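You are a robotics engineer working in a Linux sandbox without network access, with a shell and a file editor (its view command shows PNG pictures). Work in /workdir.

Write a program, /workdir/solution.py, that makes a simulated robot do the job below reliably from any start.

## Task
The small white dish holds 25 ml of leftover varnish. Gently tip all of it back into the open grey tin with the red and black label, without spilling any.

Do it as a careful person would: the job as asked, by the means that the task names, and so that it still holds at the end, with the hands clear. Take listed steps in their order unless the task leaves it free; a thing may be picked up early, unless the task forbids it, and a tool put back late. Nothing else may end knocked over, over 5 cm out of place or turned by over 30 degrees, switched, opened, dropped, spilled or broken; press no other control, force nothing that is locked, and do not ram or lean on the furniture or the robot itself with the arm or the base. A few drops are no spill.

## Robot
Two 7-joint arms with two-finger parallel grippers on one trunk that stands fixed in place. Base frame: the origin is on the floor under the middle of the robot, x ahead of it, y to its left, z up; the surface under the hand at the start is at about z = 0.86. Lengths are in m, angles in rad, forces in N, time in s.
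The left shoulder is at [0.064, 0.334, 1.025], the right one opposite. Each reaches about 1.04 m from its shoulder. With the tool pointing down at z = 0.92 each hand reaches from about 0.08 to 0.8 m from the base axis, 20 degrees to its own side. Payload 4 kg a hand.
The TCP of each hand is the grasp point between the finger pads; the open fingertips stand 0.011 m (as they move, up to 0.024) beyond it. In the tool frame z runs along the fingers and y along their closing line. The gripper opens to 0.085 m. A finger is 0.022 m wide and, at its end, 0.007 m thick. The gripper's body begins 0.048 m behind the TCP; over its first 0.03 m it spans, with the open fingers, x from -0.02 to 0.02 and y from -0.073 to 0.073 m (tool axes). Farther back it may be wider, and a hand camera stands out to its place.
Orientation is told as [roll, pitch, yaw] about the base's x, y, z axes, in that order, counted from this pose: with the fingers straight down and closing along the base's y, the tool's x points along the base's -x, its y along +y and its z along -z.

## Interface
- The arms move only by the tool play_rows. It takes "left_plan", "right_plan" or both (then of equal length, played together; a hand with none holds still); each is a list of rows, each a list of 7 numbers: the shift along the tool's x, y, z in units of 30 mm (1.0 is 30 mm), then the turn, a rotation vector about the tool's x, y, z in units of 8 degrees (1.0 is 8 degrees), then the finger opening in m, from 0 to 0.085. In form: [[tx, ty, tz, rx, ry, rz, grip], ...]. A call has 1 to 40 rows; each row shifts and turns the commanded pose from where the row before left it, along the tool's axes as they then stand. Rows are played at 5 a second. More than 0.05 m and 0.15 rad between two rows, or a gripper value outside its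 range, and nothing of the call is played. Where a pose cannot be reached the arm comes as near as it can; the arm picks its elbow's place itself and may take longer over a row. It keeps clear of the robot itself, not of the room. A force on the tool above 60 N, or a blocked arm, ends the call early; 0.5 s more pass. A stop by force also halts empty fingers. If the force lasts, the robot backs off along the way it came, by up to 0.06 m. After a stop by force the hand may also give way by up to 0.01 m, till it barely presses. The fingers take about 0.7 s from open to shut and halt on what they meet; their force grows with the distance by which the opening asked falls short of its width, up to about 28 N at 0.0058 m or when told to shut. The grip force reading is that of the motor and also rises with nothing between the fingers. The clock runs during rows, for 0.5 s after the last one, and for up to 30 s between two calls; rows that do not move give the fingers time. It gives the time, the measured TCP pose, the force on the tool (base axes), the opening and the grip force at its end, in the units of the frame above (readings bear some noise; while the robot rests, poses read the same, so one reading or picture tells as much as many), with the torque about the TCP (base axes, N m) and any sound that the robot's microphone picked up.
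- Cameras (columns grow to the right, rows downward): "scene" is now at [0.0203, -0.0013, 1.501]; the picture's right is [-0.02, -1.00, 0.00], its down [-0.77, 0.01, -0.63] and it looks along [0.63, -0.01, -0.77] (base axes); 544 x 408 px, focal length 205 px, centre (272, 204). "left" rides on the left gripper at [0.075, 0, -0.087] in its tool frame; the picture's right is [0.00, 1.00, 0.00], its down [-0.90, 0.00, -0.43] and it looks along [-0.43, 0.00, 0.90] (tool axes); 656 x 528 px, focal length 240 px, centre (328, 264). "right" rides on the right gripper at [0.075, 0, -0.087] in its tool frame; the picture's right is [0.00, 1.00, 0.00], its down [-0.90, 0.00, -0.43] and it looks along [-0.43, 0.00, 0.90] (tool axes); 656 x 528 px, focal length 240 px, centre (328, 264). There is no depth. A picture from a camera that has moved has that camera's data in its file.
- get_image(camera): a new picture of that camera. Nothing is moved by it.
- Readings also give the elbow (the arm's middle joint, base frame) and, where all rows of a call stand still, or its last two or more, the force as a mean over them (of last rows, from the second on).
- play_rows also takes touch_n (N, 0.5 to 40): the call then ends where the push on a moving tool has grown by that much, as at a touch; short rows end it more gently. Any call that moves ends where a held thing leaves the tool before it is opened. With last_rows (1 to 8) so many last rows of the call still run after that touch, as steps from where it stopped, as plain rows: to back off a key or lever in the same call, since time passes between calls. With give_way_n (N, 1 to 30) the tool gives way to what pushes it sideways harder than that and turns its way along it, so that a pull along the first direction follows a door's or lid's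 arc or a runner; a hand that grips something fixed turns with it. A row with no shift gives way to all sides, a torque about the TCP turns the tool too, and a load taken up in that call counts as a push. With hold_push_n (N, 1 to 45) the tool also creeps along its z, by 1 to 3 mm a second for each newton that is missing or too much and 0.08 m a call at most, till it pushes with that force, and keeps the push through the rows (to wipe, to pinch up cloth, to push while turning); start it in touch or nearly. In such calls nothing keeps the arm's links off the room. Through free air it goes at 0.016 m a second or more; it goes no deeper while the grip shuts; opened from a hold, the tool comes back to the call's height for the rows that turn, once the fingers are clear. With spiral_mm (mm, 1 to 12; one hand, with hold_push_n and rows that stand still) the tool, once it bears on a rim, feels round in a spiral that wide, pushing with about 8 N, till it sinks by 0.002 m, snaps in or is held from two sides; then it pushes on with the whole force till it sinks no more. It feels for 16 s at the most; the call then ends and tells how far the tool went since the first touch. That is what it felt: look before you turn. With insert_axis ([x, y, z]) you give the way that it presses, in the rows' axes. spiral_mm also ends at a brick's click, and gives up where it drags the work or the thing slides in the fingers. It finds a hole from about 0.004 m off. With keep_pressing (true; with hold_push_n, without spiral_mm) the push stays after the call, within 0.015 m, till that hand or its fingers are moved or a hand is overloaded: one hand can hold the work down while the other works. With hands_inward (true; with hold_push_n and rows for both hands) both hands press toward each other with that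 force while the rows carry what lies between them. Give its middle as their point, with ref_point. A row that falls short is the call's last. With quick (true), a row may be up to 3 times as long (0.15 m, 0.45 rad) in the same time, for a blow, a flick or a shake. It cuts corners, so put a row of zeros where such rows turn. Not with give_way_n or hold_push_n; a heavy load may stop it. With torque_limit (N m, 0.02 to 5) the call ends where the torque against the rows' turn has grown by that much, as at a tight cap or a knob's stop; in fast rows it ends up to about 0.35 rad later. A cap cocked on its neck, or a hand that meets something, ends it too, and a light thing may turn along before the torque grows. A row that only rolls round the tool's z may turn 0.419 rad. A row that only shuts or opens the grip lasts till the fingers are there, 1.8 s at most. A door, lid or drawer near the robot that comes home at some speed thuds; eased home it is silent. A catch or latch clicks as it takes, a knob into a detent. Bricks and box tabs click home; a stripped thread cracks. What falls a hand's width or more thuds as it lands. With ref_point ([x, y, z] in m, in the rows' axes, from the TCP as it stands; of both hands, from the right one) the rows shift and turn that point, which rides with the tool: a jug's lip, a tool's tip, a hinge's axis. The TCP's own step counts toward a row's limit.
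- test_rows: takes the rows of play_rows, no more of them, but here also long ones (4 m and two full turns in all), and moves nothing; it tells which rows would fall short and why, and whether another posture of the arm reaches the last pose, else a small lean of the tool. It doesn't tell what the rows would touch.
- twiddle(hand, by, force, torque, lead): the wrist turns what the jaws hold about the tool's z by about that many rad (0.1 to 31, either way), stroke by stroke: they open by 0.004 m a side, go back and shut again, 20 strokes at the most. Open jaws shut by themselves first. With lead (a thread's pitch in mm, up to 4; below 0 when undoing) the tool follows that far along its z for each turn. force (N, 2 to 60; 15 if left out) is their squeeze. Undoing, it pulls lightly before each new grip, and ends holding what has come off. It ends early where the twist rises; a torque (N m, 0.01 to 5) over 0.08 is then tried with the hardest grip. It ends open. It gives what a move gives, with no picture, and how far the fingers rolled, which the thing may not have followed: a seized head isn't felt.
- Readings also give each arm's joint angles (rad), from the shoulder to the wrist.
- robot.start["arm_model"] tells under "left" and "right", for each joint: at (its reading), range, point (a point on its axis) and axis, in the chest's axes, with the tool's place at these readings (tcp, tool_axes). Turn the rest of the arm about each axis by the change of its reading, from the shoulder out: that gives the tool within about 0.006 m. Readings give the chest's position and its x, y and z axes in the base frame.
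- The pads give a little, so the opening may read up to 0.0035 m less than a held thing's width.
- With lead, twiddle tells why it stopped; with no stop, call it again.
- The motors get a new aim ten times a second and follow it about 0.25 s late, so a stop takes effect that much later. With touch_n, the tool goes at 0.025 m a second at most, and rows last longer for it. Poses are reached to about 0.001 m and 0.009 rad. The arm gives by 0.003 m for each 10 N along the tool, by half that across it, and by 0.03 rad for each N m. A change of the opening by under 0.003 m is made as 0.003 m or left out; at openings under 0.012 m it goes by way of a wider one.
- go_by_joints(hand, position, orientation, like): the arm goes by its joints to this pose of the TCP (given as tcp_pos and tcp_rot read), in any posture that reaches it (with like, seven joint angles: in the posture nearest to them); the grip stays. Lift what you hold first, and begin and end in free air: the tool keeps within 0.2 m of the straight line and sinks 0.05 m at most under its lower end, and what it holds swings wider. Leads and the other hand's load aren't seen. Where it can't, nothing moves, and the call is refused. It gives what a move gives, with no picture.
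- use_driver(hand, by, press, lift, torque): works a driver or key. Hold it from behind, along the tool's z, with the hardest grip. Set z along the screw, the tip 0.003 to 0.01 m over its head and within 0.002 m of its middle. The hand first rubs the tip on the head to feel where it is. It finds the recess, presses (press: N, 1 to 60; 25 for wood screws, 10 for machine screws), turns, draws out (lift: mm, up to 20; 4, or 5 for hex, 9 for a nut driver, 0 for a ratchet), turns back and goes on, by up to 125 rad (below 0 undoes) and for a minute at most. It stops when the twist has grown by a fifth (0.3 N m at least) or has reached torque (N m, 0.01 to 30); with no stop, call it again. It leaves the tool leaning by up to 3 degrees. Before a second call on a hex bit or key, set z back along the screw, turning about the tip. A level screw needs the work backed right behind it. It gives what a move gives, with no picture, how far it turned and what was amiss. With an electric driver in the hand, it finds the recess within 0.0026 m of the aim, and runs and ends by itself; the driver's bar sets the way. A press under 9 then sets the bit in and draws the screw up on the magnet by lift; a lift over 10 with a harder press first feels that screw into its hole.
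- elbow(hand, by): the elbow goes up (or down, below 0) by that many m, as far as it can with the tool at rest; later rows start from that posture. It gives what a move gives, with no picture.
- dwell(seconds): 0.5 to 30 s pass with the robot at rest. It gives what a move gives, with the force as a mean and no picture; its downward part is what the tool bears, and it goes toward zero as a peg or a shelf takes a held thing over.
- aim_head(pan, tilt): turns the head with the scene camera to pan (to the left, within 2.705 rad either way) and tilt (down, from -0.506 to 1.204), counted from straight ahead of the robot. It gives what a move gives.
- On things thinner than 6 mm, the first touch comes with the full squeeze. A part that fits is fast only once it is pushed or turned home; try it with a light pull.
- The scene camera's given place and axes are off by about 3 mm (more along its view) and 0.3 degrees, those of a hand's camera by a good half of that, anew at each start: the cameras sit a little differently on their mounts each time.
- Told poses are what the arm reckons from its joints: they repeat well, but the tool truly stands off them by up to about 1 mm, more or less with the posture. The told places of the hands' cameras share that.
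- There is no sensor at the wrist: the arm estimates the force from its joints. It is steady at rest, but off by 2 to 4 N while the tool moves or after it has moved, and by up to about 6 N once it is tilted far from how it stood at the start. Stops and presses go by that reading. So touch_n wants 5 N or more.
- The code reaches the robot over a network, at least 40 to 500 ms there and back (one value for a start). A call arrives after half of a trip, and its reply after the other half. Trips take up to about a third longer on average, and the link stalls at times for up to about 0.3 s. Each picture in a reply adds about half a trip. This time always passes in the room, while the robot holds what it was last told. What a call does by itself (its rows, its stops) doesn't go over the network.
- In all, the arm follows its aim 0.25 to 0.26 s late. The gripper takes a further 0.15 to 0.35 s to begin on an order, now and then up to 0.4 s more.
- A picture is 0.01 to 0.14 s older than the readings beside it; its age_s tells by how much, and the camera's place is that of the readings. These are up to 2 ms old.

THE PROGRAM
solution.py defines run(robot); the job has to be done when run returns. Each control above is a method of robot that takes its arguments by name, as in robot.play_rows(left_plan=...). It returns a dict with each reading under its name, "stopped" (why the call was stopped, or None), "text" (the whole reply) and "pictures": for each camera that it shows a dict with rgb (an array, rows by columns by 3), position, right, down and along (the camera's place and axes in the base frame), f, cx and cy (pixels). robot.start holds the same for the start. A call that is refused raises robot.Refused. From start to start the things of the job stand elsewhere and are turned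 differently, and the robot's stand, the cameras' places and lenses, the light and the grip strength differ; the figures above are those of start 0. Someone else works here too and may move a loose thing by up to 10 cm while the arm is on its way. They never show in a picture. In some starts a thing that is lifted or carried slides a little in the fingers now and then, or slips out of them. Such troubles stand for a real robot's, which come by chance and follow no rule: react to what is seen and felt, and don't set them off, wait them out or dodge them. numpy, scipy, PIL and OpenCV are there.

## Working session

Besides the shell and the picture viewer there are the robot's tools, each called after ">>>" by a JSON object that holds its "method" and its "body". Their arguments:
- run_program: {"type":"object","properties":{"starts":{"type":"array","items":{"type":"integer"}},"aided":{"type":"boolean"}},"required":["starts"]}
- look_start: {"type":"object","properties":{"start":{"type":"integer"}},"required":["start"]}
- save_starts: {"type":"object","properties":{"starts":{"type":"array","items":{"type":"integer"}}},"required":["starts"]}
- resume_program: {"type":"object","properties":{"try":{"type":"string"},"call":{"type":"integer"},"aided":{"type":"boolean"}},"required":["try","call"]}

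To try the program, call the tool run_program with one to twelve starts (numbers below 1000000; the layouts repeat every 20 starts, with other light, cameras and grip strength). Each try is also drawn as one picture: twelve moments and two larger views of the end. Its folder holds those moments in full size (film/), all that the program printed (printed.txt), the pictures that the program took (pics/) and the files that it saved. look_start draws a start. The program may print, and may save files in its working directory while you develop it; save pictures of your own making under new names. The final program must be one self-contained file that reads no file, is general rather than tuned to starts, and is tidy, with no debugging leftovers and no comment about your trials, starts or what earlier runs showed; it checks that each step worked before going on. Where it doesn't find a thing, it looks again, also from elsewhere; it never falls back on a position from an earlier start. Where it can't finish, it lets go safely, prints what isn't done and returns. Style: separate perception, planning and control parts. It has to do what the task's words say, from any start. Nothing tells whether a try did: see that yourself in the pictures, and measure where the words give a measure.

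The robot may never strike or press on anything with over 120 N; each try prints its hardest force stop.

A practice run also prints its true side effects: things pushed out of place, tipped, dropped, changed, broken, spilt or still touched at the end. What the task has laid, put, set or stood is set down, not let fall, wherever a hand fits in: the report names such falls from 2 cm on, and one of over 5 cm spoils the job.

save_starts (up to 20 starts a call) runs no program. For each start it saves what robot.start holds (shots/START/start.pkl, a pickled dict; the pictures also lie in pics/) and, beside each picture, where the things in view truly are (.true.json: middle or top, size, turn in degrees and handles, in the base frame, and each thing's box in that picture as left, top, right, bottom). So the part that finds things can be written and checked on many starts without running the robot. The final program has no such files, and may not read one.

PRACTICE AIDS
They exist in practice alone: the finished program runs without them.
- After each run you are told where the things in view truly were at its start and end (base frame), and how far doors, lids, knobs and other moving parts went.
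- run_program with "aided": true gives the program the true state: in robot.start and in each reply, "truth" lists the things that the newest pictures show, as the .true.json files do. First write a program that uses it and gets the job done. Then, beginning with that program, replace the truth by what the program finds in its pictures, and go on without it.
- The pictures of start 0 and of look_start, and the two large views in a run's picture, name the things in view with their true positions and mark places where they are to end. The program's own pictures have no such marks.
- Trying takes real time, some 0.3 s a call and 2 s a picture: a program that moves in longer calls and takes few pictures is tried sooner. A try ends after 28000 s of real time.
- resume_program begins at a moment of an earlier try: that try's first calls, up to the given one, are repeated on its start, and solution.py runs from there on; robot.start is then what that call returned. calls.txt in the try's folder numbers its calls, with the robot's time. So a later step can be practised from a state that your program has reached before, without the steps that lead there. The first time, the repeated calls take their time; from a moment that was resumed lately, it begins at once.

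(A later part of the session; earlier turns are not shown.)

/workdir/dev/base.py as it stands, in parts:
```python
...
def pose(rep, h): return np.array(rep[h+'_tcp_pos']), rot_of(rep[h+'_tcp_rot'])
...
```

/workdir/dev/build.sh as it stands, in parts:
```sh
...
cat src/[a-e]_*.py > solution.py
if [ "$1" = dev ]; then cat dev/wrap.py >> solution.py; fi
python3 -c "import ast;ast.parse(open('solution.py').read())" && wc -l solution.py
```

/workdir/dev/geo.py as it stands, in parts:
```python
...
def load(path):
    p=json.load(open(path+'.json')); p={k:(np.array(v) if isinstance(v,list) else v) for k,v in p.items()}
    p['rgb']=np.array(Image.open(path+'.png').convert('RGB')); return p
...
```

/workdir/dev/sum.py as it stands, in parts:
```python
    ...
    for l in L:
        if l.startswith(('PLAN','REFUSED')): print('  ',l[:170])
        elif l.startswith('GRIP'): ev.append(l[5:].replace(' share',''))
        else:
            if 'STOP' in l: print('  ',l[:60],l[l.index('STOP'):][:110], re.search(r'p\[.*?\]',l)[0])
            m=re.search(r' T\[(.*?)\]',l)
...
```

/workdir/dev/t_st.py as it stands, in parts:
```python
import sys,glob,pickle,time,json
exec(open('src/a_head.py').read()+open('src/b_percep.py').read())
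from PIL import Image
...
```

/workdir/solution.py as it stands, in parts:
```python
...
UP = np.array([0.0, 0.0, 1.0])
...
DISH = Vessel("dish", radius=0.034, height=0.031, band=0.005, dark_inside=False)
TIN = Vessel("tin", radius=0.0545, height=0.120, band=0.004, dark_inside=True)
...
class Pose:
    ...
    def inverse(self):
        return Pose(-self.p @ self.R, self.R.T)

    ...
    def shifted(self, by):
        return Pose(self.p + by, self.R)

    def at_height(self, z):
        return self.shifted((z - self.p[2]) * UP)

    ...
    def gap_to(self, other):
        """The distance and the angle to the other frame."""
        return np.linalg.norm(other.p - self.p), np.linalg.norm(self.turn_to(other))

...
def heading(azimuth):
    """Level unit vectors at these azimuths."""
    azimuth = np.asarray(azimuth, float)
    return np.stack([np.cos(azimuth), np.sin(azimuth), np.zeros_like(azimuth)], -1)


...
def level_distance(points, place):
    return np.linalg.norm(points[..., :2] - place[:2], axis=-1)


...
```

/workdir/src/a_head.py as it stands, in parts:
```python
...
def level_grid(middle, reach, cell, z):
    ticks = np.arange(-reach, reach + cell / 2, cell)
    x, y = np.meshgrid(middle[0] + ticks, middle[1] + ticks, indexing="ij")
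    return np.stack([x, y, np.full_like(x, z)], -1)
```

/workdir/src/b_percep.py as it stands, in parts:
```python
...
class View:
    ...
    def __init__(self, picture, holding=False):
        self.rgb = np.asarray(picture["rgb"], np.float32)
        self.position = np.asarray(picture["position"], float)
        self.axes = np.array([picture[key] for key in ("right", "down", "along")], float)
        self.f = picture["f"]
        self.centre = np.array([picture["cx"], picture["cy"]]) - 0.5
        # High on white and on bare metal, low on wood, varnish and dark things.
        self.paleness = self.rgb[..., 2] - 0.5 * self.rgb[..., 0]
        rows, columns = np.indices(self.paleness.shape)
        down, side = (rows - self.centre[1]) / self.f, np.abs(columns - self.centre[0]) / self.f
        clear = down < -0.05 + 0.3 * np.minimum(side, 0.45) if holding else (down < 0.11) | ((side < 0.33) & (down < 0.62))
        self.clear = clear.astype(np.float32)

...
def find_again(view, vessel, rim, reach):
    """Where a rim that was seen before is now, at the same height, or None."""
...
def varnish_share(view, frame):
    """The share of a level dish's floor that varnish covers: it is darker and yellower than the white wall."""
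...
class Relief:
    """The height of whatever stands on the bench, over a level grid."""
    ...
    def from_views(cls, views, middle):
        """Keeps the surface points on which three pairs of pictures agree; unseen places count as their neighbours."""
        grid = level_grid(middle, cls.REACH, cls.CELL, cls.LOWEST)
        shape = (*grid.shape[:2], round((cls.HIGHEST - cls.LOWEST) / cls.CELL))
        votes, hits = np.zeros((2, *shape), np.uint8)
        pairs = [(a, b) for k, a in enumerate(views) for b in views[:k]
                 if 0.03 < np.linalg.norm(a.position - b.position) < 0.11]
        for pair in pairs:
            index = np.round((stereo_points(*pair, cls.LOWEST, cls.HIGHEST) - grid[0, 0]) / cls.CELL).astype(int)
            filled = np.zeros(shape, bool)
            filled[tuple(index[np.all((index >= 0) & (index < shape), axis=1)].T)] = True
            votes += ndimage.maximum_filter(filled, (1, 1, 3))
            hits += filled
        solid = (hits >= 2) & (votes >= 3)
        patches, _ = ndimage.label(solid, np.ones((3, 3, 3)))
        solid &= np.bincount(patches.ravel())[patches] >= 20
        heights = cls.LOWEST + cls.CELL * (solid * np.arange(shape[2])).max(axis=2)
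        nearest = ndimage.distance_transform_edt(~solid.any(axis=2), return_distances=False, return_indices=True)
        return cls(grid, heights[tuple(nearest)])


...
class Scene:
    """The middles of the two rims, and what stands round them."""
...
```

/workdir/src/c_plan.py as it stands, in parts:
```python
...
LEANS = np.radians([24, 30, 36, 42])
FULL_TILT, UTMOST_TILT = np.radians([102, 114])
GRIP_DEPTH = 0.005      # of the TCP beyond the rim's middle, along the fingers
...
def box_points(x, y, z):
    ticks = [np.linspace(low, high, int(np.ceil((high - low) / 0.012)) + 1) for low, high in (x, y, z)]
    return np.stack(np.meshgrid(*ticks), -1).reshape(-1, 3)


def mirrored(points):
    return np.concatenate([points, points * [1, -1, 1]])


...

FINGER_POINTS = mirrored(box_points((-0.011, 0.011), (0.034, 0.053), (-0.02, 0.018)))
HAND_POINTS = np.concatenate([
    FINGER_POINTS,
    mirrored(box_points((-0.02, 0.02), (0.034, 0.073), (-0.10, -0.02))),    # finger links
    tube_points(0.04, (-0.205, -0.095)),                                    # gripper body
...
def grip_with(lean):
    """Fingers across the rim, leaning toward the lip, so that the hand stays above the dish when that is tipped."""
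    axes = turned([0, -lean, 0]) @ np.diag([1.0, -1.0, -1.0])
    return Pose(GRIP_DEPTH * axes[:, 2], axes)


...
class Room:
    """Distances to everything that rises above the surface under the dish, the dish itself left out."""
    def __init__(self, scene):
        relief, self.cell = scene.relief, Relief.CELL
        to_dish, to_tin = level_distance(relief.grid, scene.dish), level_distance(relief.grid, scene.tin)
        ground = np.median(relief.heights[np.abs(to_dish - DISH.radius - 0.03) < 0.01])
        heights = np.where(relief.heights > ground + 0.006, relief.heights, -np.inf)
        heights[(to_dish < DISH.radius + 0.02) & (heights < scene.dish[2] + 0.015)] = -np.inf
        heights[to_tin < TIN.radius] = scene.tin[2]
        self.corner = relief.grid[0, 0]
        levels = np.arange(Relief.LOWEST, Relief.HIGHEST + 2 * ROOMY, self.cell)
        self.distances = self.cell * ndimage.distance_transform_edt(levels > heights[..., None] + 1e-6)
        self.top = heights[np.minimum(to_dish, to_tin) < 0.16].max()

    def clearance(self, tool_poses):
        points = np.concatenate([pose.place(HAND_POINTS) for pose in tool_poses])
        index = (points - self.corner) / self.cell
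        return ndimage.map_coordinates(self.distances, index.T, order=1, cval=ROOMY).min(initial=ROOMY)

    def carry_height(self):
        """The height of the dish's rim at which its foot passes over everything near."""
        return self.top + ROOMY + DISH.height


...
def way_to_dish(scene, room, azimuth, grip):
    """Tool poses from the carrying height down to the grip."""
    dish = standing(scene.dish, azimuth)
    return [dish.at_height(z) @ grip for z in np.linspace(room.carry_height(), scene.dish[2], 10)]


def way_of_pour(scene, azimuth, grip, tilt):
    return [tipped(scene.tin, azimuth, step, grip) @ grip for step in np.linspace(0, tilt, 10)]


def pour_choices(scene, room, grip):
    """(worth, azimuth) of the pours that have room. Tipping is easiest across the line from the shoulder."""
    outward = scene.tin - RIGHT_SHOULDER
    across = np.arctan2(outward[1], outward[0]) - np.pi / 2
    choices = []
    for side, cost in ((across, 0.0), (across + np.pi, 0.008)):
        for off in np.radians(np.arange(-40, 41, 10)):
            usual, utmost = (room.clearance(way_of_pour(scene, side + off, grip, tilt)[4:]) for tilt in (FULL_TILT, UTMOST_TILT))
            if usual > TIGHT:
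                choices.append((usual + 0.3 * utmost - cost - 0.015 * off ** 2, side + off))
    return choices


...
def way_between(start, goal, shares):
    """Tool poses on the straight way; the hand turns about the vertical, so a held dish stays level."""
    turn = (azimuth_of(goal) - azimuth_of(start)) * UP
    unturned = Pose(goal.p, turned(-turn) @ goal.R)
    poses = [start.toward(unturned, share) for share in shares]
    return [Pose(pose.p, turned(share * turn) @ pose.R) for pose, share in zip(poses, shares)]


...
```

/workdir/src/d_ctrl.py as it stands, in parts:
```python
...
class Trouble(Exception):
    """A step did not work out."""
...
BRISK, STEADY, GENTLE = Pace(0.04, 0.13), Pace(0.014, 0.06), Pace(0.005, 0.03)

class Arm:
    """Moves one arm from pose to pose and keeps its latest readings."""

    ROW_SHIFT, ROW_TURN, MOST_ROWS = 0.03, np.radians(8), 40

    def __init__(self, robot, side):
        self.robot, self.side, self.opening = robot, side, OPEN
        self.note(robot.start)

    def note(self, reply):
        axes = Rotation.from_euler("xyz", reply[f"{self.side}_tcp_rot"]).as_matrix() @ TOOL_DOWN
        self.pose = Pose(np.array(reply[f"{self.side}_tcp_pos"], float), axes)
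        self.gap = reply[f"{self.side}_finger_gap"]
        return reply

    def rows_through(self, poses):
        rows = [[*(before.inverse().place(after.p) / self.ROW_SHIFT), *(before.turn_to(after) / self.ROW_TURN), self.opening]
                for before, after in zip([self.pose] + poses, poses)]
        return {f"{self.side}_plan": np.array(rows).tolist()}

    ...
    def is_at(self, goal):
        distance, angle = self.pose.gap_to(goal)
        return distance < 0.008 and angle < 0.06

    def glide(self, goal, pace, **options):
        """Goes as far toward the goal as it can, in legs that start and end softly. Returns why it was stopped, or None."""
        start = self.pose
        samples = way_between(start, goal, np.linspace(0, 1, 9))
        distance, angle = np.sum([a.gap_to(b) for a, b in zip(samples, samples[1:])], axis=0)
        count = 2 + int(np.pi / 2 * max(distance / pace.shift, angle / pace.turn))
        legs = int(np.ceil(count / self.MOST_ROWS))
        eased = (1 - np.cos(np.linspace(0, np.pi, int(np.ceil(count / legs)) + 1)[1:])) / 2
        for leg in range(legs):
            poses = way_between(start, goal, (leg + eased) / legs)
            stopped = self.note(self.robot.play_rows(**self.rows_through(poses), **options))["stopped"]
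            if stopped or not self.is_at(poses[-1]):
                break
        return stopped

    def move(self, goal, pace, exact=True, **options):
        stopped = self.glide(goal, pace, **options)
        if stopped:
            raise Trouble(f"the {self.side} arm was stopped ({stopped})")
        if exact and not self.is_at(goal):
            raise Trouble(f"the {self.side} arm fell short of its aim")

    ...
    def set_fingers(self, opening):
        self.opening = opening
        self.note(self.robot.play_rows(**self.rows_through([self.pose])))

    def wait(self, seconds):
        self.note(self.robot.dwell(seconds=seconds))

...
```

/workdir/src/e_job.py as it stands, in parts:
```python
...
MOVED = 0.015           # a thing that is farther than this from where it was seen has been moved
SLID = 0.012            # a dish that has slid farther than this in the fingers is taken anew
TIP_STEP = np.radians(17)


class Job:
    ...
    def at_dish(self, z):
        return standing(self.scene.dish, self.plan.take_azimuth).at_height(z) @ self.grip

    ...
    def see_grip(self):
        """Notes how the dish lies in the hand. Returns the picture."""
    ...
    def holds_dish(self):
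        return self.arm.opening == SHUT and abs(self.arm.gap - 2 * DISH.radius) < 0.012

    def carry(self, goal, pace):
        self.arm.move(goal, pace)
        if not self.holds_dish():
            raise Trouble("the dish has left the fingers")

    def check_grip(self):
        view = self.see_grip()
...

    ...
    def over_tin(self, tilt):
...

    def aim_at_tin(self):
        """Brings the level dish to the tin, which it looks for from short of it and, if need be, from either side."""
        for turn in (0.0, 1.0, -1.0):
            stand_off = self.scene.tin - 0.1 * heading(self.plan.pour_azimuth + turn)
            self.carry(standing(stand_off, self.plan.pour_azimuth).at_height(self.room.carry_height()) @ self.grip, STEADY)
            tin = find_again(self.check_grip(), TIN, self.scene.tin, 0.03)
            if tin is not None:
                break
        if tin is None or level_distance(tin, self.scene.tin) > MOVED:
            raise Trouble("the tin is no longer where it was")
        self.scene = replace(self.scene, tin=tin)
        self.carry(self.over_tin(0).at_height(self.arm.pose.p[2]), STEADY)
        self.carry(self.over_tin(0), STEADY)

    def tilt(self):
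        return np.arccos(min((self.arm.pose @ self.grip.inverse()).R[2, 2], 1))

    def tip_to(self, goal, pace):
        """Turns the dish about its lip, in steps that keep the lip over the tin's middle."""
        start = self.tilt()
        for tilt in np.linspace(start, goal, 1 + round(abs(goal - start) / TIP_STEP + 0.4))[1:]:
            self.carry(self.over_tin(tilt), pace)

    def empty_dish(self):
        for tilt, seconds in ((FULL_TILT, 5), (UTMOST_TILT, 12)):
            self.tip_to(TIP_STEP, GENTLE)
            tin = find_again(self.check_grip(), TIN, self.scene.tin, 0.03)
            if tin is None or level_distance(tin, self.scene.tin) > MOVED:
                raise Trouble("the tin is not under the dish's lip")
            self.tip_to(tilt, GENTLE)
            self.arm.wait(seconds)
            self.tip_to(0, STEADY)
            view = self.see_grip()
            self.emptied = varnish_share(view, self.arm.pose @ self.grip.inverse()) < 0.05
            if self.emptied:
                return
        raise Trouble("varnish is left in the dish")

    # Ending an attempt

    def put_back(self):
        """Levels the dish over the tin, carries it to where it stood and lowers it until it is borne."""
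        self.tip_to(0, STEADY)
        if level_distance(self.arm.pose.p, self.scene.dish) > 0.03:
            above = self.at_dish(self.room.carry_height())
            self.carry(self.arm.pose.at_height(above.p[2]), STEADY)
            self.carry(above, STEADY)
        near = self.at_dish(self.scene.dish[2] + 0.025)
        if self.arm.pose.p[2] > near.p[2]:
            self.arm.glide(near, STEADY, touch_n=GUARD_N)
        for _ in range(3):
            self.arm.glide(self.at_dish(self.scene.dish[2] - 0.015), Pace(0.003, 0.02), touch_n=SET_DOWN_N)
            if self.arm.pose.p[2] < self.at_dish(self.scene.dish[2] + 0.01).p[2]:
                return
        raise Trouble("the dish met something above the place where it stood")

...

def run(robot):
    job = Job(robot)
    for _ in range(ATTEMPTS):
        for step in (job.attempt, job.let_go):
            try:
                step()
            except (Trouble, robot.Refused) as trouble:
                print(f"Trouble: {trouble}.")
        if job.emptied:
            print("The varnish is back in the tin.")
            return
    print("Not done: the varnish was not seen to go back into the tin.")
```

```bash
cd /workdir && python3 - <<'E'
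import numpy as np
R,r,h=0.0325,0.0225,0.028
g=np.mgrid[-R:R:130j,-R:R:130j,-h:0:80j]; ins=np.hypot(g[0],g[1])<R+(R-r)*g[2]/h
dv=(2*R/129)**2*h/79*1e6
V=lambda t:(ins&(-(g[0]-R)*np.sin(t)+g[2]*np.cos(t)<0)).sum()*dv
print([(t,round(V(np.radians(t)),1)) for t in range(0,76,5)])
E
```

```text
[(0, np.float64(66.9)), (5, np.float64(58.5)), (10, np.float64(50.1)), (15, np.float64(42.4)), (20, np.float64(34.9)), (25, np.float64(27.7)), (30, np.float64(20.8)), (35, np.float64(15.3)), (40, np.float64(10.9)), (45, np.float64(7.6)), (50, np.float64(5.0)), (55, np.float64(3.1)), (60, np.float64(1.6)), (65, np.float64(0.6)), (70, np.float64(0.0)), (75, np.float64(0.0))]
```

```bash
cd /workdir && cat > dev/t_room.py <<'E'
import sys,glob,pickle,time,json
exec(''.join(open(f).read() for f in sorted(glob.glob('src/[abc]_*.py'))))
from PIL import Image
np.set_printoptions(precision=0,suppress=True,linewidth=200)
out=[]
for d in sys.argv[1:]:
    f=sorted(glob.glob(d+'/scene*.pk'))[0]; dish,tin,H,c=pickle.load(open(f,'rb'))
    grid=level_grid(c+Relief.REACH*np.array([1,1,0]),Relief.REACH,Relief.CELL,Relief.LOWEST)
    sc=Scene(dish,tin,Relief(grid,H)); room=Room(sc)
    print(d)
    if len(sys.argv)<6:
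      for lean in LEANS:
        g=grip_with(lean)
        print(' %d take'%np.degrees(lean+.001),' '.join('%2d'%(1000*room.clearance(way_to_dish(sc,room,a,g))) for a in np.radians(np.arange(-110,181,10))),'| pour',' '.join('%2d'%(1000*room.clearance(way_of_pour(sc,a,g,FULL_TILT))) for a in np.radians(np.arange(-100,-9,10))))
    im=cv2.applyColorMap(np.clip((H-0.85)/0.2*255,0,255).astype(np.uint8),cv2.COLORMAP_TURBO)[...,::-1].copy()
    out.append(cv2.resize(im[::-1,::-1],None,fx=3,fy=3,interpolation=cv2.INTER_NEAREST)[60:-60,60:-60])
while len(out)%2: out.append(out[0]*0)
Image.fromarray(np.vstack([np.hstack(out[i:i+2]) for i in range(0,len(out),2)])).save('pics/a.png')
E
python3 dev/t_room.py runs/009_start{2,6,9,17}
```

```text
runs/009_start2
 24 take 13  6  6  5  4  3  1  2  3  3  2  3  3  3  8 16 16  8  4  4  5  5  8 13  6  1  1  3  3  4 | pour 15 12 12 19 20 19 20 14 14 23
 30 take 14  7  5  3  5  5  1  1  4  2  1  2  3  4  8 15 15  7  6  5  5  6  9 12  7  3  1  2  1  4 | pour 23 22 22 24 22 20 20 23 24 23
 36 take 14  8  5  4  5  6  3  2  2  1  1  1  4  5  7  8 11  8  5  5  5  6 11 11  8  2  1  2  1  5 | pour 22 23 24 24 23 20 20 22 23 22
 42 take 15  8  4  0  0  0  0  0  0  3  2  2  4  0  0  0  0  7  4  4  5  6 11 12  9  2  1  3  3  5 | pour 22 22 24 25 24 22 21 22 23 23
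runs/009_start6
 24 take  2  4  7  7  9 13 13  5  2  1  3  9 16 17 10  4  2  3  3 12  9  8  7  5  3  1  1  6 15 22 | pour 16 13 13 20 19 18 21 21 21 22
 30 take  4  5  7  8  9 11 10  6  1  1  5  8 15 14  9  5  0  1  5 13  8  8  6  5  5  3  3  8 15 21 | pour 22 22 22 22 20 18 19 22 22 22
 36 take  3  3  7  3  0  0  0  0  2  3  6  4 10  1  0  0  0  1  7  8  3  8  7  7  4  4  2  9 15 19 | pour 22 22 22 22 22 19 19 21 22 22
 42 take  1  3  0  0  0  0  0  0  0  0  4  0  3  0  0  0  0  0  3  3  3  8  7  6  3  1  2  9 16 16 | pour 23 23 23 23 23 20 19 21 22 23
runs/009_start9
 24 take  0  0  2  4  0  0  0  0  0  0  0  1  0  1  0  0  1  0  1  5  0  0  0  2  1  0  0  0  0  0 | pour 12 11 11 20 17 17 20 20 20 22
 30 take  0  1  2  3  0  0  0  0  0  0  0  1  0  1  0  0  0  0  2  4  0  0  0  2  2  1  0  0  0  0 | pour 21 20 20 20 20 20 20 20 21 23
 36 take  0  0  3  4  0  1  0  0  1  0  0  1  1  1  0  0  0  0  1  3  0  0  0  2  1  0  0  0  1  0 | pour 21 21 21 20 22 20 21 21 21 22
 42 take  0  0  4  4  0  1  1  0  0  0  0  0  0  0  0  0  0  0  0  3  0  0  0  0  1  0  1  0  0  0 | pour 21 21 21 21 23 21 21 21 21 22
runs/009_start17
 24 take  2  1  1  1  1  1  1  2  4  3  4 11 13 12 10  7  1  1  1  1  1  3  2  2  4  1  1  1  8 12 | pour 14 12 13 17 18 19 22 20 20 21
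 30 take  3  1  1  0  1  3  1  1  2  1  4  9 13 12 10  6  0  2  0  1  1  1  2  2  4  2  1  2  7 12 | pour 18 18 19 17 20 22 22 22 21 22
 36 take  3  1  1  0  2  1  0  2  2  1  6  9 13 12 10  7  1  1  0  1  1  0  1  3  2  1  2  4  7 12 | pour 19 18 19 18 21 22 22 22 22 22
 42 take  4  1  1  0  0  0  0  0  2  3  7 10 13  6  2  6  3  0  1  0  2  0  2  5  0  1  1  3  9 12 | pour 21 19 19 19 23 22 22 23 23 22
```

View /workdir/pics/a.png

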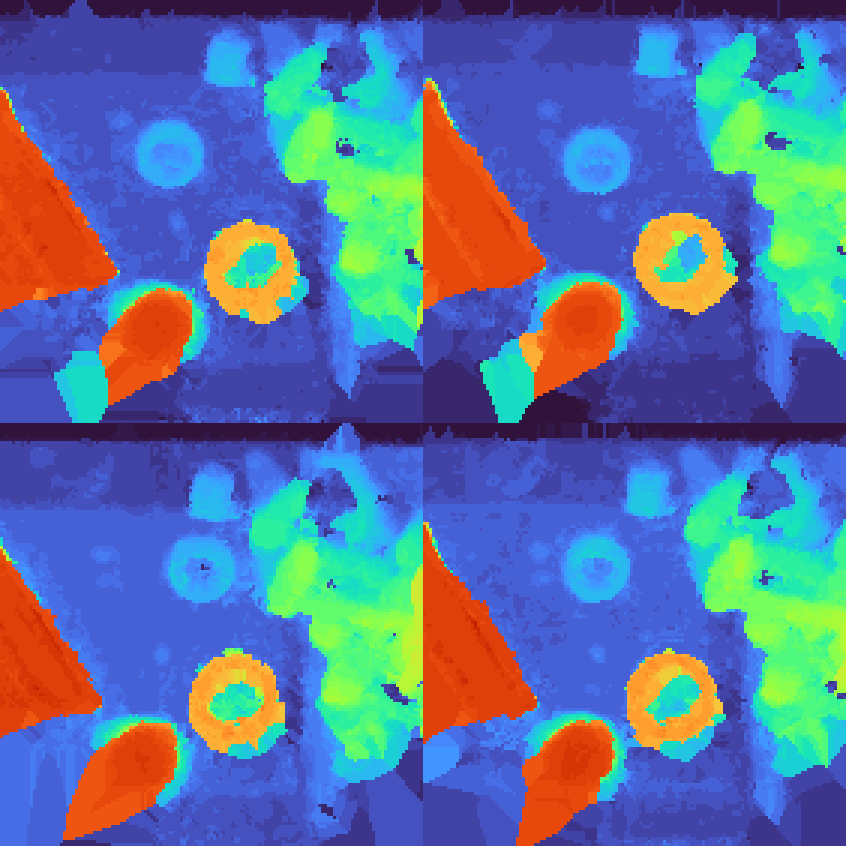

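```bash
cd /workdir && python3 - <<'E'
s=open('src/b_percep.py').read()
s=s.replace("""        return cls(grid, heights[tuple(nearest)])
""","""        # Matching by windows makes everything a little wider than it is.
        return cls(grid, ndimage.minimum_filter(heights[tuple(nearest)], 3))
""")
s=s.replace("""        clear = down < -0.05 + 0.3 * np.minimum(side, 0.45) if holding else (down < 0.11) | ((side < 0.33) & (down < 0.62))
""","""        if holding:
            clear = down < np.minimum(1.5 * side ** 2 - 0.05, 0.09)
        else:
            clear = (down < 0.11) | ((side < 0.33) & (down < 0.62))
""")
open('src/b_percep.py','w').write(s)

s=open('src/c_plan.py').read()
s=s.replace("""FINGER_POINTS = mirrored(box_points((-0.011, 0.011), (0.034, 0.053), (-0.02, 0.018)))
HAND_POINTS = np.concatenate([
    FINGER_POINTS,
""","""FINGER_POINTS = mirrored(box_points((-0.011, 0.011), (0.034, 0.042), (-0.02, 0.018)))
HAND_POINTS = np.concatenate([
    FINGER_POINTS,                                                          # fingertips on the dish
    FINGER_POINTS + np.sign(FINGER_POINTS) * [0, 0.009, 0] - 0.007 * UP,    # open fingertips
""")
s=s.replace("to_dish < DISH.radius + 0.02)","to_dish < DISH.radius + 0.025)").replace("np.abs(to_dish - DISH.radius - 0.03) < 0.01","np.abs(to_dish - DISH.radius - 0.035) < 0.01")
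s=s.replace("FULL_TILT, UTMOST_TILT = np.radians([102, 114])","READY_TILT, FULL_TILT, UTMOST_TILT = np.radians([10, 102, 114])")
s=s.replace('''def pour_choices(''','''def pouring_tilts(start, end):
    """One tilt a row. A thin trickle clings to the dish, so the turn never halts and quickens as the dish empties."""
    shares = np.linspace(0, 1, 37)[1:]
    return start + (end - start) * (shares + shares ** 2) / 2


def pour_choices(''')
s=s.replace("room.clearance(way_of_pour(scene, side + off, grip, tilt)[4:])","room.clearance(way_of_pour(scene, side + off, grip, tilt))")
open('src/c_plan.py','w').write(s)

s=open('src/d_ctrl.py').read()
a=s.index('    def glide('); b=s.index('    def move(')
s=s[:a]+'''    def follow(self, poses, **options):
        """Goes through the poses, one a row. Returns why it was stopped, or None."""
        return self.note(self.robot.play_rows(**self.rows_through(poses), **options))["stopped"]

    def glide(self, goal, pace, **options):
        """Goes as far toward the goal as it can, in legs that start and end softly. Returns why it was stopped, or None."""
        start = self.pose
        samples = way_between(start, goal, np.linspace(0, 1, 9))
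        distance, angle = np.sum([a.gap_to(b) for a, b in zip(samples, samples[1:])], axis=0)
        count = 2 + int(np.pi / 2 * max(distance / pace.shift, angle / pace.turn))
        legs = int(np.ceil(count / self.MOST_ROWS))
        for leg in range(legs):
            poses = way_between(start, goal, (leg + eased(int(np.ceil(count / legs)))) / legs)
            stopped = self.follow(poses, **options)
            if stopped or not self.is_at(poses[-1]):
                break
        return stopped

'''+s[b:]
s=s.replace('''        self.note(self.robot.play_rows(**self.rows_through([self.pose])))
''','''        self.follow([self.pose])
''')
s=s.replace('''class Arm:
''','''def eased(count):
    """Shares of a way, one a row, that start and end softly."""
    return (1 - np.cos(np.linspace(0, np.pi, count + 1)[1:])) / 2


class Arm:
''')
open('src/d_ctrl.py','w').write(s)

s=open('src/e_job.py').read()
a=s.index('    def aim_at_tin'); b=s.index('    # Ending an attempt')
s=s[:a]+'''    def tilt(self):
        return np.arccos(min((self.arm.pose @ self.grip.inverse()).R[2, 2], 1))

    def tip_through(self, tilts):
        """Turns the dish about its lip, which stays over the tin's middle."""
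        stopped = self.arm.follow([self.over_tin(tilt) for tilt in tilts])
        if stopped or not self.holds_dish():
            raise Trouble(f"tipping ended early ({stopped or 'the dish has left the fingers'})")

    def tip_to(self, goal):
        start = self.tilt()
        if abs(goal - start) > 0.05:
            self.tip_through(start + (goal - start) * eased(8 + int(abs(goal - start) / 0.065)))

    def go_over_tin(self):
        self.carry(self.over_tin(0).at_height(self.arm.pose.p[2]), STEADY)
        self.carry(self.over_tin(0), STEADY)
        self.tip_to(READY_TILT)

    def rise_level(self):
        self.tip_to(0)
        self.carry(self.arm.pose.at_height(self.at_dish(self.room.carry_height()).p[2]), STEADY)

    def sees_tin(self):
        tin = find_again(self.check_grip(), TIN, self.scene.tin, 0.03)
        if tin is None or level_distance(tin, self.scene.tin) > MOVED:
            return False
        self.scene = replace(self.scene, tin=tin)
        return True

    def aim_at_tin(self):
        """Brings the lip over the tin and makes sure that the tin is there, if need be from farther back."""
        self.go_over_tin()
        if not self.sees_tin():
            self.rise_level()
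            self.carry(self.arm.pose.shifted(-0.06 * heading(self.plan.pour_azimuth)), STEADY)
            if not self.sees_tin():
                raise Trouble("the tin is no longer where it was")
            self.go_over_tin()
        self.carry(self.over_tin(READY_TILT), GENTLE)

    def empty_dish(self):
        for tilt, seconds in ((FULL_TILT, 6), (UTMOST_TILT, 12)):
            self.tip_through(pouring_tilts(self.tilt(), tilt))
            self.arm.wait(seconds)
            self.tip_to(0)
            view = self.see_grip()
            self.emptied = varnish_share(view, self.arm.pose @ self.grip.inverse()) < 0.05
            if self.emptied:
                return
        raise Trouble("varnish is left in the dish")

'''+s[b:]
s=s.replace('''        self.tip_to(0, STEADY)
        if level_distance(self.arm.pose.p, self.scene.dish) > 0.03:
            above = self.at_dish(self.room.carry_height())
            self.carry(self.arm.pose.at_height(above.p[2]), STEADY)
            self.carry(above, STEADY)
''','''        if level_distance(self.arm.pose.p, self.scene.dish) > 0.03:
            self.rise_level()
            self.carry(self.at_dish(self.room.carry_height()), STEADY)
''')
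s=s.replace("TIP_STEP = np.radians(17)\n","")
open('src/e_job.py','w').write(s)

s=open('dev/t_room.py').read()
s=s.replace("Relief(grid,H)","Relief(grid,ndimage.minimum_filter(H,3) if '009' in d else H)")
open('dev/t_room.py','w').write(s)
s=open('dev/wrap.py').read()
s=s.replace("def run(robot):","""_st=Job.sees_tin
def _sees(self):
    old=self.scene.tin; r=_st(self); print('TIN',r,((self.scene.tin-old)*1000).round(1),'support %.2f rays %d'%_LAST,file=self.robot.f,flush=True); return r
Job.sees_tin=_sees
def run(robot):""")
open('dev/wrap.py','w').write(s)
s=open('dev/build.sh').read()
s=s.replace('then cat dev/wrap.py >> solution.py;','''then sed -i 's/^    return centre if support/    globals()["_LAST"]=(support,len(rays))\\n&/' solution.py; cat dev/wrap.py >> solution.py;''')
open('dev/build.sh','w').write(s)
s=open('dev/sum.py').read()
s=s.replace("('PLAN','REFUSED')","('PLAN','REFUSED','TIN')").replace("if 'STOP' in l:","if 'STOP' in l and not ('put_back' in l and 'as much as was asked' in l):")
open('dev/sum.py','w').write(s)
E
python3 dev/t_room.py runs/009_start{2,6,9,17}; dev/build.sh dev
```

```text
runs/009_start2
 24 take 25 25 25 25 25 24 24 25 25 24 25 25 25 25 25 25 25 25 25 25 25 25 25 25 25 25 25 24 25 25 | pour 19 15 14 23 22 23 24 23 23 24
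 30 take 25 25 25 25 24 22 22 25 25 25 25 25 25 25 25 25 25 25 25 24 25 25 25 25 25 25 25 22 22 25 | pour 24 24 24 24 25 25 24 24 24 24
 36 take 25 25 24 13 10  9  9 11 17 25 23 25 23 16 13 13 16 24 22 21 25 25 25 25 25 25 23 19 20 25 | pour 24 24 24 25 25 25 24 25 25 24
 42 take 25 13  6  0  0  0  0  0  4 10 18 17 12  2  0  0  4 10 20 19 25 25 25 25 25 25 21 16 17 24 | pour 25 25 25 25 25 25 25 25 25 25
runs/009_start6
 24 take 20 15 15 15 15 18 25 25 25 23 19 23 25 25 25 25 25 25 25 21 16 14 14 14 17 23 25 25 25 25 | pour 19 15 14 23 23 23 24 23 22 24
 30 take 19 15 14 15 15 17 13 17 25 20 14 15 25 20 17 15 14 18 23 19 14 14 14 15 18 22 25 25 25 25 | pour 23 22 23 25 25 25 25 22 23 25
 36 take 19 16 14  8  4  2  0  3 10 16 13  9 16  7  3  0  1  7 15 13  9 14 14 16 18 21 25 25 25 25 | pour 23 23 24 25 25 25 25 23 24 25
 42 take 19  9  1  0  0  0  0  0  0  3  6  4  9  0  0  0  0  0  7  7  7 15 15 16 19 21 25 25 25 25 | pour 23 24 25 25 25 25 25 24 25 25
runs/009_start9
 24 take  1  6 10 14 19 21 15  9  8  6  6  7  7  7  5  3  3  7 13  8  2  2  1 11 17 11 11  7  7  3 | pour 17 14 14 22 21 21 25 24 24 24
 30 take  0  5 10 15 20 20 14  9  8  7  6  7  7  5  5  3  0  4 11  8  2  0  1  9 15  9  9  5  6  3 | pour 25 24 24 25 25 25 25 25 24 24
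 36 take  0  4  9 16 20 18 14  9 10  7  7  8  7  3  4  2  0  3  7  7  1  0  1  5 11  8  7  4  4  1 | pour 25 25 25 25 25 25 25 25 24 25
 42 take  0  3  9 17 20 18 14 10  9  8  7  0  0  0  1  3  0  0  2  6  0  0  0  4  8  7  5  4  2  1 | pour 25 25 25 25 25 25 25 25 25 25
runs/009_start17
 24 take 25 25 25 25 25 25 25 23 23 25 25 24 25 25 25 25 25 24 20 19 25 25 25 25 25 25 24 25 25 22 | pour 20 16 16 24 23 23 25 25 23 21
 30 take 25 25 25 25 25 25 25 20 21 25 25 24 25 25 25 25 25 24 19 18 22 25 25 25 25 25 25 25 23 20 | pour 23 22 23 25 25 25 25 25 24 22
 36 take 25 25 25 24 19 18 19 17 18 25 25 25 25 23 22 24 25 24 19 17 19 25 25 25 25 25 25 25 21 17 | pour 23 22 24 25 25 25 25 25 25 23
 42 take 25 24 11  5  2  0  0  3  9 16 25 25 17 10  7 10 17 24 19 16 15 23 25 25 25 25 25 25 19 14 | pour 24 23 25 25 25 25 25 25 25 24
867 solution.py
```

```bash
cd /workdir && ls && wc -l src/* && cat src/a_head.py src/b_percep.py
```

```text
dev
pics
runs
shots
solution.py
src
start0
  101 src/a_head.py
  216 src/b_percep.py
  157 src/c_plan.py
  106 src/d_ctrl.py
  236 src/e_job.py
  816 total
"""Tip the varnish from the small white dish back into the open tin.

The right hand surveys the bench with its camera, takes the dish across its rim
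with leaning fingers, tips it about its lip over the middle of the tin and sets
it back. Parts: geometry, perception, planning, control and the job's steps.
Lengths are in m and angles in rad; axes are the base's unless said otherwise.
"""
import copy
from dataclasses import dataclass, replace

import cv2
import numpy as np
from scipy import ndimage
from scipy.optimize import least_squares
from scipy.spatial.transform import Rotation

# ------------------------------------------------------------------ geometry

UP = np.array([0.0, 0.0, 1.0])
TOOL_DOWN = np.diag([-1.0, 1.0, -1.0])
RIGHT_SHOULDER = np.array([0.064, -0.334, 1.025])
BENCH_Z = 0.86
OPEN, SHUT = 0.085, 0.0


@dataclass(frozen=True)
class Vessel:
    """A round open vessel whose rim shows from above as a light ring, `band` wide."""
    name: str
    radius: float
    height: float
    band: float
    dark_inside: bool


DISH = Vessel("dish", radius=0.034, height=0.031, band=0.005, dark_inside=False)
TIN = Vessel("tin", radius=0.0545, height=0.120, band=0.004, dark_inside=True)
DISH_FOOT_RADIUS = 0.024


@dataclass(frozen=True)
class Pose:
    """A frame: its origin and its axes as columns."""
    p: np.ndarray
    R: np.ndarray

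    def __matmul__(self, inner):
        return Pose(self.place(inner.p), self.R @ inner.R)

    def inverse(self):
        return Pose(-self.p @ self.R, self.R.T)

    def place(self, points):
        return points @ self.R.T + self.p

    def shifted(self, by):
        return Pose(self.p + by, self.R)

    def at_height(self, z):
        return self.shifted((z - self.p[2]) * UP)

    def turn_to(self, other):
        """The rotation vector, in own axes, that leads to the other frame."""
        return Rotation.from_matrix(self.R.T @ other.R).as_rotvec()

    def gap_to(self, other):
        """The distance and the angle to the other frame."""
        return np.linalg.norm(other.p - self.p), np.linalg.norm(self.turn_to(other))

    def toward(self, other, share):
        return Pose(self.p + share * (other.p - self.p), self.R @ turned(share * self.turn_to(other)))


def turned(rotation_vector):
    return Rotation.from_rotvec(rotation_vector).as_matrix()


def unit(vector):
    return vector / np.linalg.norm(vector)


def heading(azimuth):
    """Level unit vectors at these azimuths."""
    azimuth = np.asarray(azimuth, float)
    return np.stack([np.cos(azimuth), np.sin(azimuth), np.zeros_like(azimuth)], -1)


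def circle(count):
    return heading(np.arange(count) * 2 * np.pi / count)


def level_distance(points, place):
    return np.linalg.norm(points[..., :2] - place[:2], axis=-1)


def level_grid(middle, reach, cell, z):
    ticks = np.arange(-reach, reach + cell / 2, cell)
    x, y = np.meshgrid(middle[0] + ticks, middle[1] + ticks, indexing="ij")
    return np.stack([x, y, np.full_like(x, z)], -1)



# ---------------------------------------------------------------- perception

class View:
    """A picture from a hand's camera, with its geometry and the part that the hand leaves clear."""

    def __init__(self, picture, holding=False):
        self.rgb = np.asarray(picture["rgb"], np.float32)
        self.position = np.asarray(picture["position"], float)
        self.axes = np.array([picture[key] for key in ("right", "down", "along")], float)
        self.f = picture["f"]
        self.centre = np.array([picture["cx"], picture["cy"]]) - 0.5
        # High on white and on bare metal, low on wood, varnish and dark things.
        self.paleness = self.rgb[..., 2] - 0.5 * self.rgb[..., 0]
        rows, columns = np.indices(self.paleness.shape)
        down, side = (rows - self.centre[1]) / self.f, np.abs(columns - self.centre[0]) / self.f
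        if holding:
            clear = down < np.minimum(1.5 * side ** 2 - 0.05, 0.09)
        else:
            clear = (down < 0.11) | ((side < 0.33) & (down < 0.62))
        self.clear = clear.astype(np.float32)

    def within_grip(self, frame):
        """The same picture told in the frame of a thing between the fingers."""
        view = copy.copy(self)
        view.position, view.axes = frame.inverse().place(self.position), self.axes @ frame.R
        view.clear = np.ones_like(self.clear)
        return view

    def sample(self, image, points):
        """The image's values where an array of points (rows, columns, 3) shows."""
        local = (points - self.position) @ self.axes.T
        pixels = (self.centre + self.f * local[..., :2] / np.maximum(local[..., 2:], 1e-3)).astype(np.float32)
        return cv2.remap(image, pixels[..., 0], pixels[..., 1], cv2.INTER_LINEAR)

    def sees(self, points):
        return self.sample(self.clear, points) > 0.99


def ring_evidence(view, vessel, grid):
    """How well the vessel's light ring fits round each grid point, and how much of that ring is in view."""
    cell, size = grid[1, 0, 0] - grid[0, 0, 0], len(grid)
    margin = int((vessel.radius + vessel.band) / cell) + 2
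    wide = level_grid(grid.mean(axis=(0, 1)), (size - 1 + 2 * margin) * cell / 2, cell, grid[0, 0, 2])
    pale, seen = view.sample(cv2.GaussianBlur(view.paleness, (0, 0), 0.8), wide), view.sees(wide)

    def at(image, offset):
        i, j = margin + np.round(offset[:2] / cell).astype(int)
        return image[i:i + size, j:j + size]

    spokes = circle(32)
    fit, share = np.zeros((2, size, size), np.float32)
    for spoke in spokes:
        outside = spoke * (vessel.radius + vessel.band)
        ground = at(pale, outside)
        if vessel.dark_inside:
            ground = np.maximum(ground, at(pale, spoke * (vessel.radius - 1.8 * vessel.band)))
        valid = at(seen, outside) & at(seen, spoke * (vessel.radius - vessel.band))
        fit += valid * np.clip((at(pale, spoke * (vessel.radius - vessel.band / 2)) - ground) / 40, -0.5, 1)
        share += valid
    return fit / len(spokes), share / len(spokes)


def rim_candidates(views, vessel, middle, reach, heights):
    """The likeliest few places of the middle of the vessel's rim."""
    grids = np.array([level_grid(middle, reach, 0.002, z) for z in heights])
    scores = np.zeros(grids.shape[:3])
    for score, grid in zip(scores, grids):
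        fit, share = np.sum([ring_evidence(view, vessel, grid) for view in views], axis=0)
        score[:] = fit / np.maximum(share, 0.5 * len(views))
    places = []
    while len(places) < 3 and scores.max() > 0.2:
        places.append(grids.reshape(-1, 3)[scores.argmax()])
        scores[level_distance(grids, places[-1]) < vessel.radius] = 0
    return places


def outline_points(view, centre, radius, window):
    """On each spoke in view, the point near a level circle where it darkens most outward, and whether that is an edge."""
    spokes = circle(90)
    pixel = np.linalg.norm(centre - view.position) / view.f
    radii = radius + np.arange(-window - 2 * pixel, window + 2 * pixel, pixel / 4)
    points = centre + spokes[:, None] * radii[None, :, None]
    fall = -ndimage.gaussian_filter1d(view.sample(view.paleness, points), 3.0, axis=1, order=1, mode="nearest")
    fall[:, np.abs(radii - radius) > window] = 0
    seen = view.sees(points).all(axis=1)
    return points[np.arange(len(spokes)), fall.argmax(axis=1)][seen], fall.max(axis=1)[seen] > 0.8


def fit_rim(views, vessel, guess):
    """The middle of the level circle that fits the rim's outer edge in all views, or None if little confirms it.

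    With one view the known radius gives the distance; with several the parallax does.
    """
    centre, radius = guess, vessel.radius
    for window in (0.006, 0.003, 0.002):
        found = [outline_points(view, centre, radius, window) for view in views]
        origins = np.concatenate([np.tile(view.position, (edge.sum(), 1)) for view, (_, edge) in zip(views, found)])
        rays = np.concatenate([points[edge] for points, edge in found]) - origins
        if len(rays) < 30:
            return None

        def misses(x):
            on_plane = origins + rays * ((x[2] - origins[:, 2]) / rays[:, 2])[:, None]
            return (level_distance(on_plane, x) / x[3] - 1) * vessel.radius

        fit = least_squares(lambda x: np.append(misses(x), x[3] - vessel.radius), [*centre, radius],
                            loss="soft_l1", f_scale=0.0005, x_scale=0.001)
        centre, radius = fit.x[:3], fit.x[3]
        if np.linalg.norm(centre - guess) > 0.025:
            return None
    support = np.sum(np.abs(misses(fit.x)) < 0.0015) / sum(len(edge) for _, edge in found)
    return centre if support > 0.7 and abs(radius - vessel.radius) < 0.003 else None


def find_rim(views, vessel, middle, reach, heights):
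    """The middle of the vessel's rim, within reach of the given middle and near one of the heights, or None."""
    for guess in rim_candidates(views, vessel, middle, reach, heights):
        rim = fit_rim(views, vessel, guess)
        if rim is not None:
            return rim
    return None


def find_on_bench(views, vessel, middle, reach):
    return find_rim(views, vessel, middle, reach, BENCH_Z + vessel.height + np.array([-0.01, 0.0, 0.01, 0.02]))


def find_again(view, vessel, rim, reach):
    """Where a rim that was seen before is now, at the same height, or None."""
    seen = find_rim([view], vessel, rim, reach, [rim[2]])
    if seen is None or abs(seen[2] - rim[2]) > 0.02:
        return None
    ray = seen - view.position
    return view.position + ray * (rim[2] - view.position[2]) / ray[2]


def dish_offset(view, frame):
    """How far the held dish's rim is from where the frame has it, in the frame's axes, or None."""
    return find_rim([view.within_grip(frame)], DISH, np.zeros(3), 0.02, np.arange(-0.02, 0.011, 0.005))


def varnish_share(view, frame):
    """The share of a level dish's floor that varnish covers: it is darker and yellower than the white wall."""
    view = view.within_grip(frame)

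    def colours(radii, z):
        return view.sample(view.rgb, radii[:, None, None] * circle(72) + z * UP).reshape(-1, 3) + 1

    wall = colours(np.linspace(0.88, 0.95, 4) * DISH.radius, 0.0)
    floor = colours(np.sqrt(np.linspace(0.01, 1, 30)) * DISH_FOOT_RADIUS, -0.8 * DISH.height) / np.median(wall, axis=0)
    return np.mean((floor[:, 2] < 0.7) & (floor[:, 2] < 0.8 * floor[:, 0]))


def stereo_points(first, second, lowest, highest):
    """Surface points between two heights, from two pictures taken side by side."""
    baseline = np.linalg.norm(second.position - first.position)
    right = (second.position - first.position) / baseline
    along = unit(right * right[2] - UP)
    ticks = np.arange(-320, 320) / first.f
    rays = along + ticks[None, :, None] * right + ticks[:, None, None] * np.cross(along, right)
    images, seen = [], []
    for view in (first, second):
        seen.append(view.sees(view.position + rays))
        brightened = 255 * (view.sample(view.rgb, view.position + rays) / 255) ** 0.7
        images.append(cv2.GaussianBlur(brightened, (0, 0), 0.7).astype(np.uint8))
    least, most = first.f * baseline / (first.position[2] - np.array([lowest, highest]))
    matcher = cv2.StereoSGBM_create(int(least), 16 * int(np.ceil((most - least) / 16)), 5, P1=500, P2=3000,
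                                    disp12MaxDiff=1, uniquenessRatio=10, speckleWindowSize=60, speckleRange=1,
                                    mode=cv2.STEREO_SGBM_MODE_HH)
    disparity = matcher.compute(*images) / 16.0
    rows, columns = np.nonzero((disparity >= least) & seen[0])
    shift = disparity[rows, columns]
    in_both = seen[1][rows, np.maximum(np.round(columns - shift).astype(int), 0)]
    return (first.position + rays[rows, columns] * (first.f * baseline / shift)[:, None])[in_both]


@dataclass(frozen=True)
class Relief:
    """The height of whatever stands on the bench, over a level grid."""
    grid: np.ndarray
    heights: np.ndarray

    CELL, REACH, LOWEST, HIGHEST = 0.004, 0.36, BENCH_Z - 0.02, BENCH_Z + 0.24

    @classmethod
    def from_views(cls, views, middle):
        """Keeps the surface points on which three pairs of pictures agree; unseen places count as their neighbours."""
        grid = level_grid(middle, cls.REACH, cls.CELL, cls.LOWEST)
        shape = (*grid.shape[:2], round((cls.HIGHEST - cls.LOWEST) / cls.CELL))
        votes, hits = np.zeros((2, *shape), np.uint8)
        pairs = [(a, b) for k, a in enumerate(views) for b in views[:k]
                 if 0.03 < np.linalg.norm(a.position - b.position) < 0.11]
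        for pair in pairs:
            index = np.round((stereo_points(*pair, cls.LOWEST, cls.HIGHEST) - grid[0, 0]) / cls.CELL).astype(int)
            filled = np.zeros(shape, bool)
            filled[tuple(index[np.all((index >= 0) & (index < shape), axis=1)].T)] = True
            votes += ndimage.maximum_filter(filled, (1, 1, 3))
            hits += filled
        solid = (hits >= 2) & (votes >= 3)
        patches, _ = ndimage.label(solid, np.ones((3, 3, 3)))
        solid &= np.bincount(patches.ravel())[patches] >= 20
        heights = cls.LOWEST + cls.CELL * (solid * np.arange(shape[2])).max(axis=2)
        nearest = ndimage.distance_transform_edt(~solid.any(axis=2), return_distances=False, return_indices=True)
        # Matching by windows makes everything a little wider than it is.
        return cls(grid, ndimage.minimum_filter(heights[tuple(nearest)], 3))


@dataclass(frozen=True)
class Scene:
    """The middles of the two rims, and what stands round them."""
    dish: np.ndarray
    tin: np.ndarray
    relief: Relief
```

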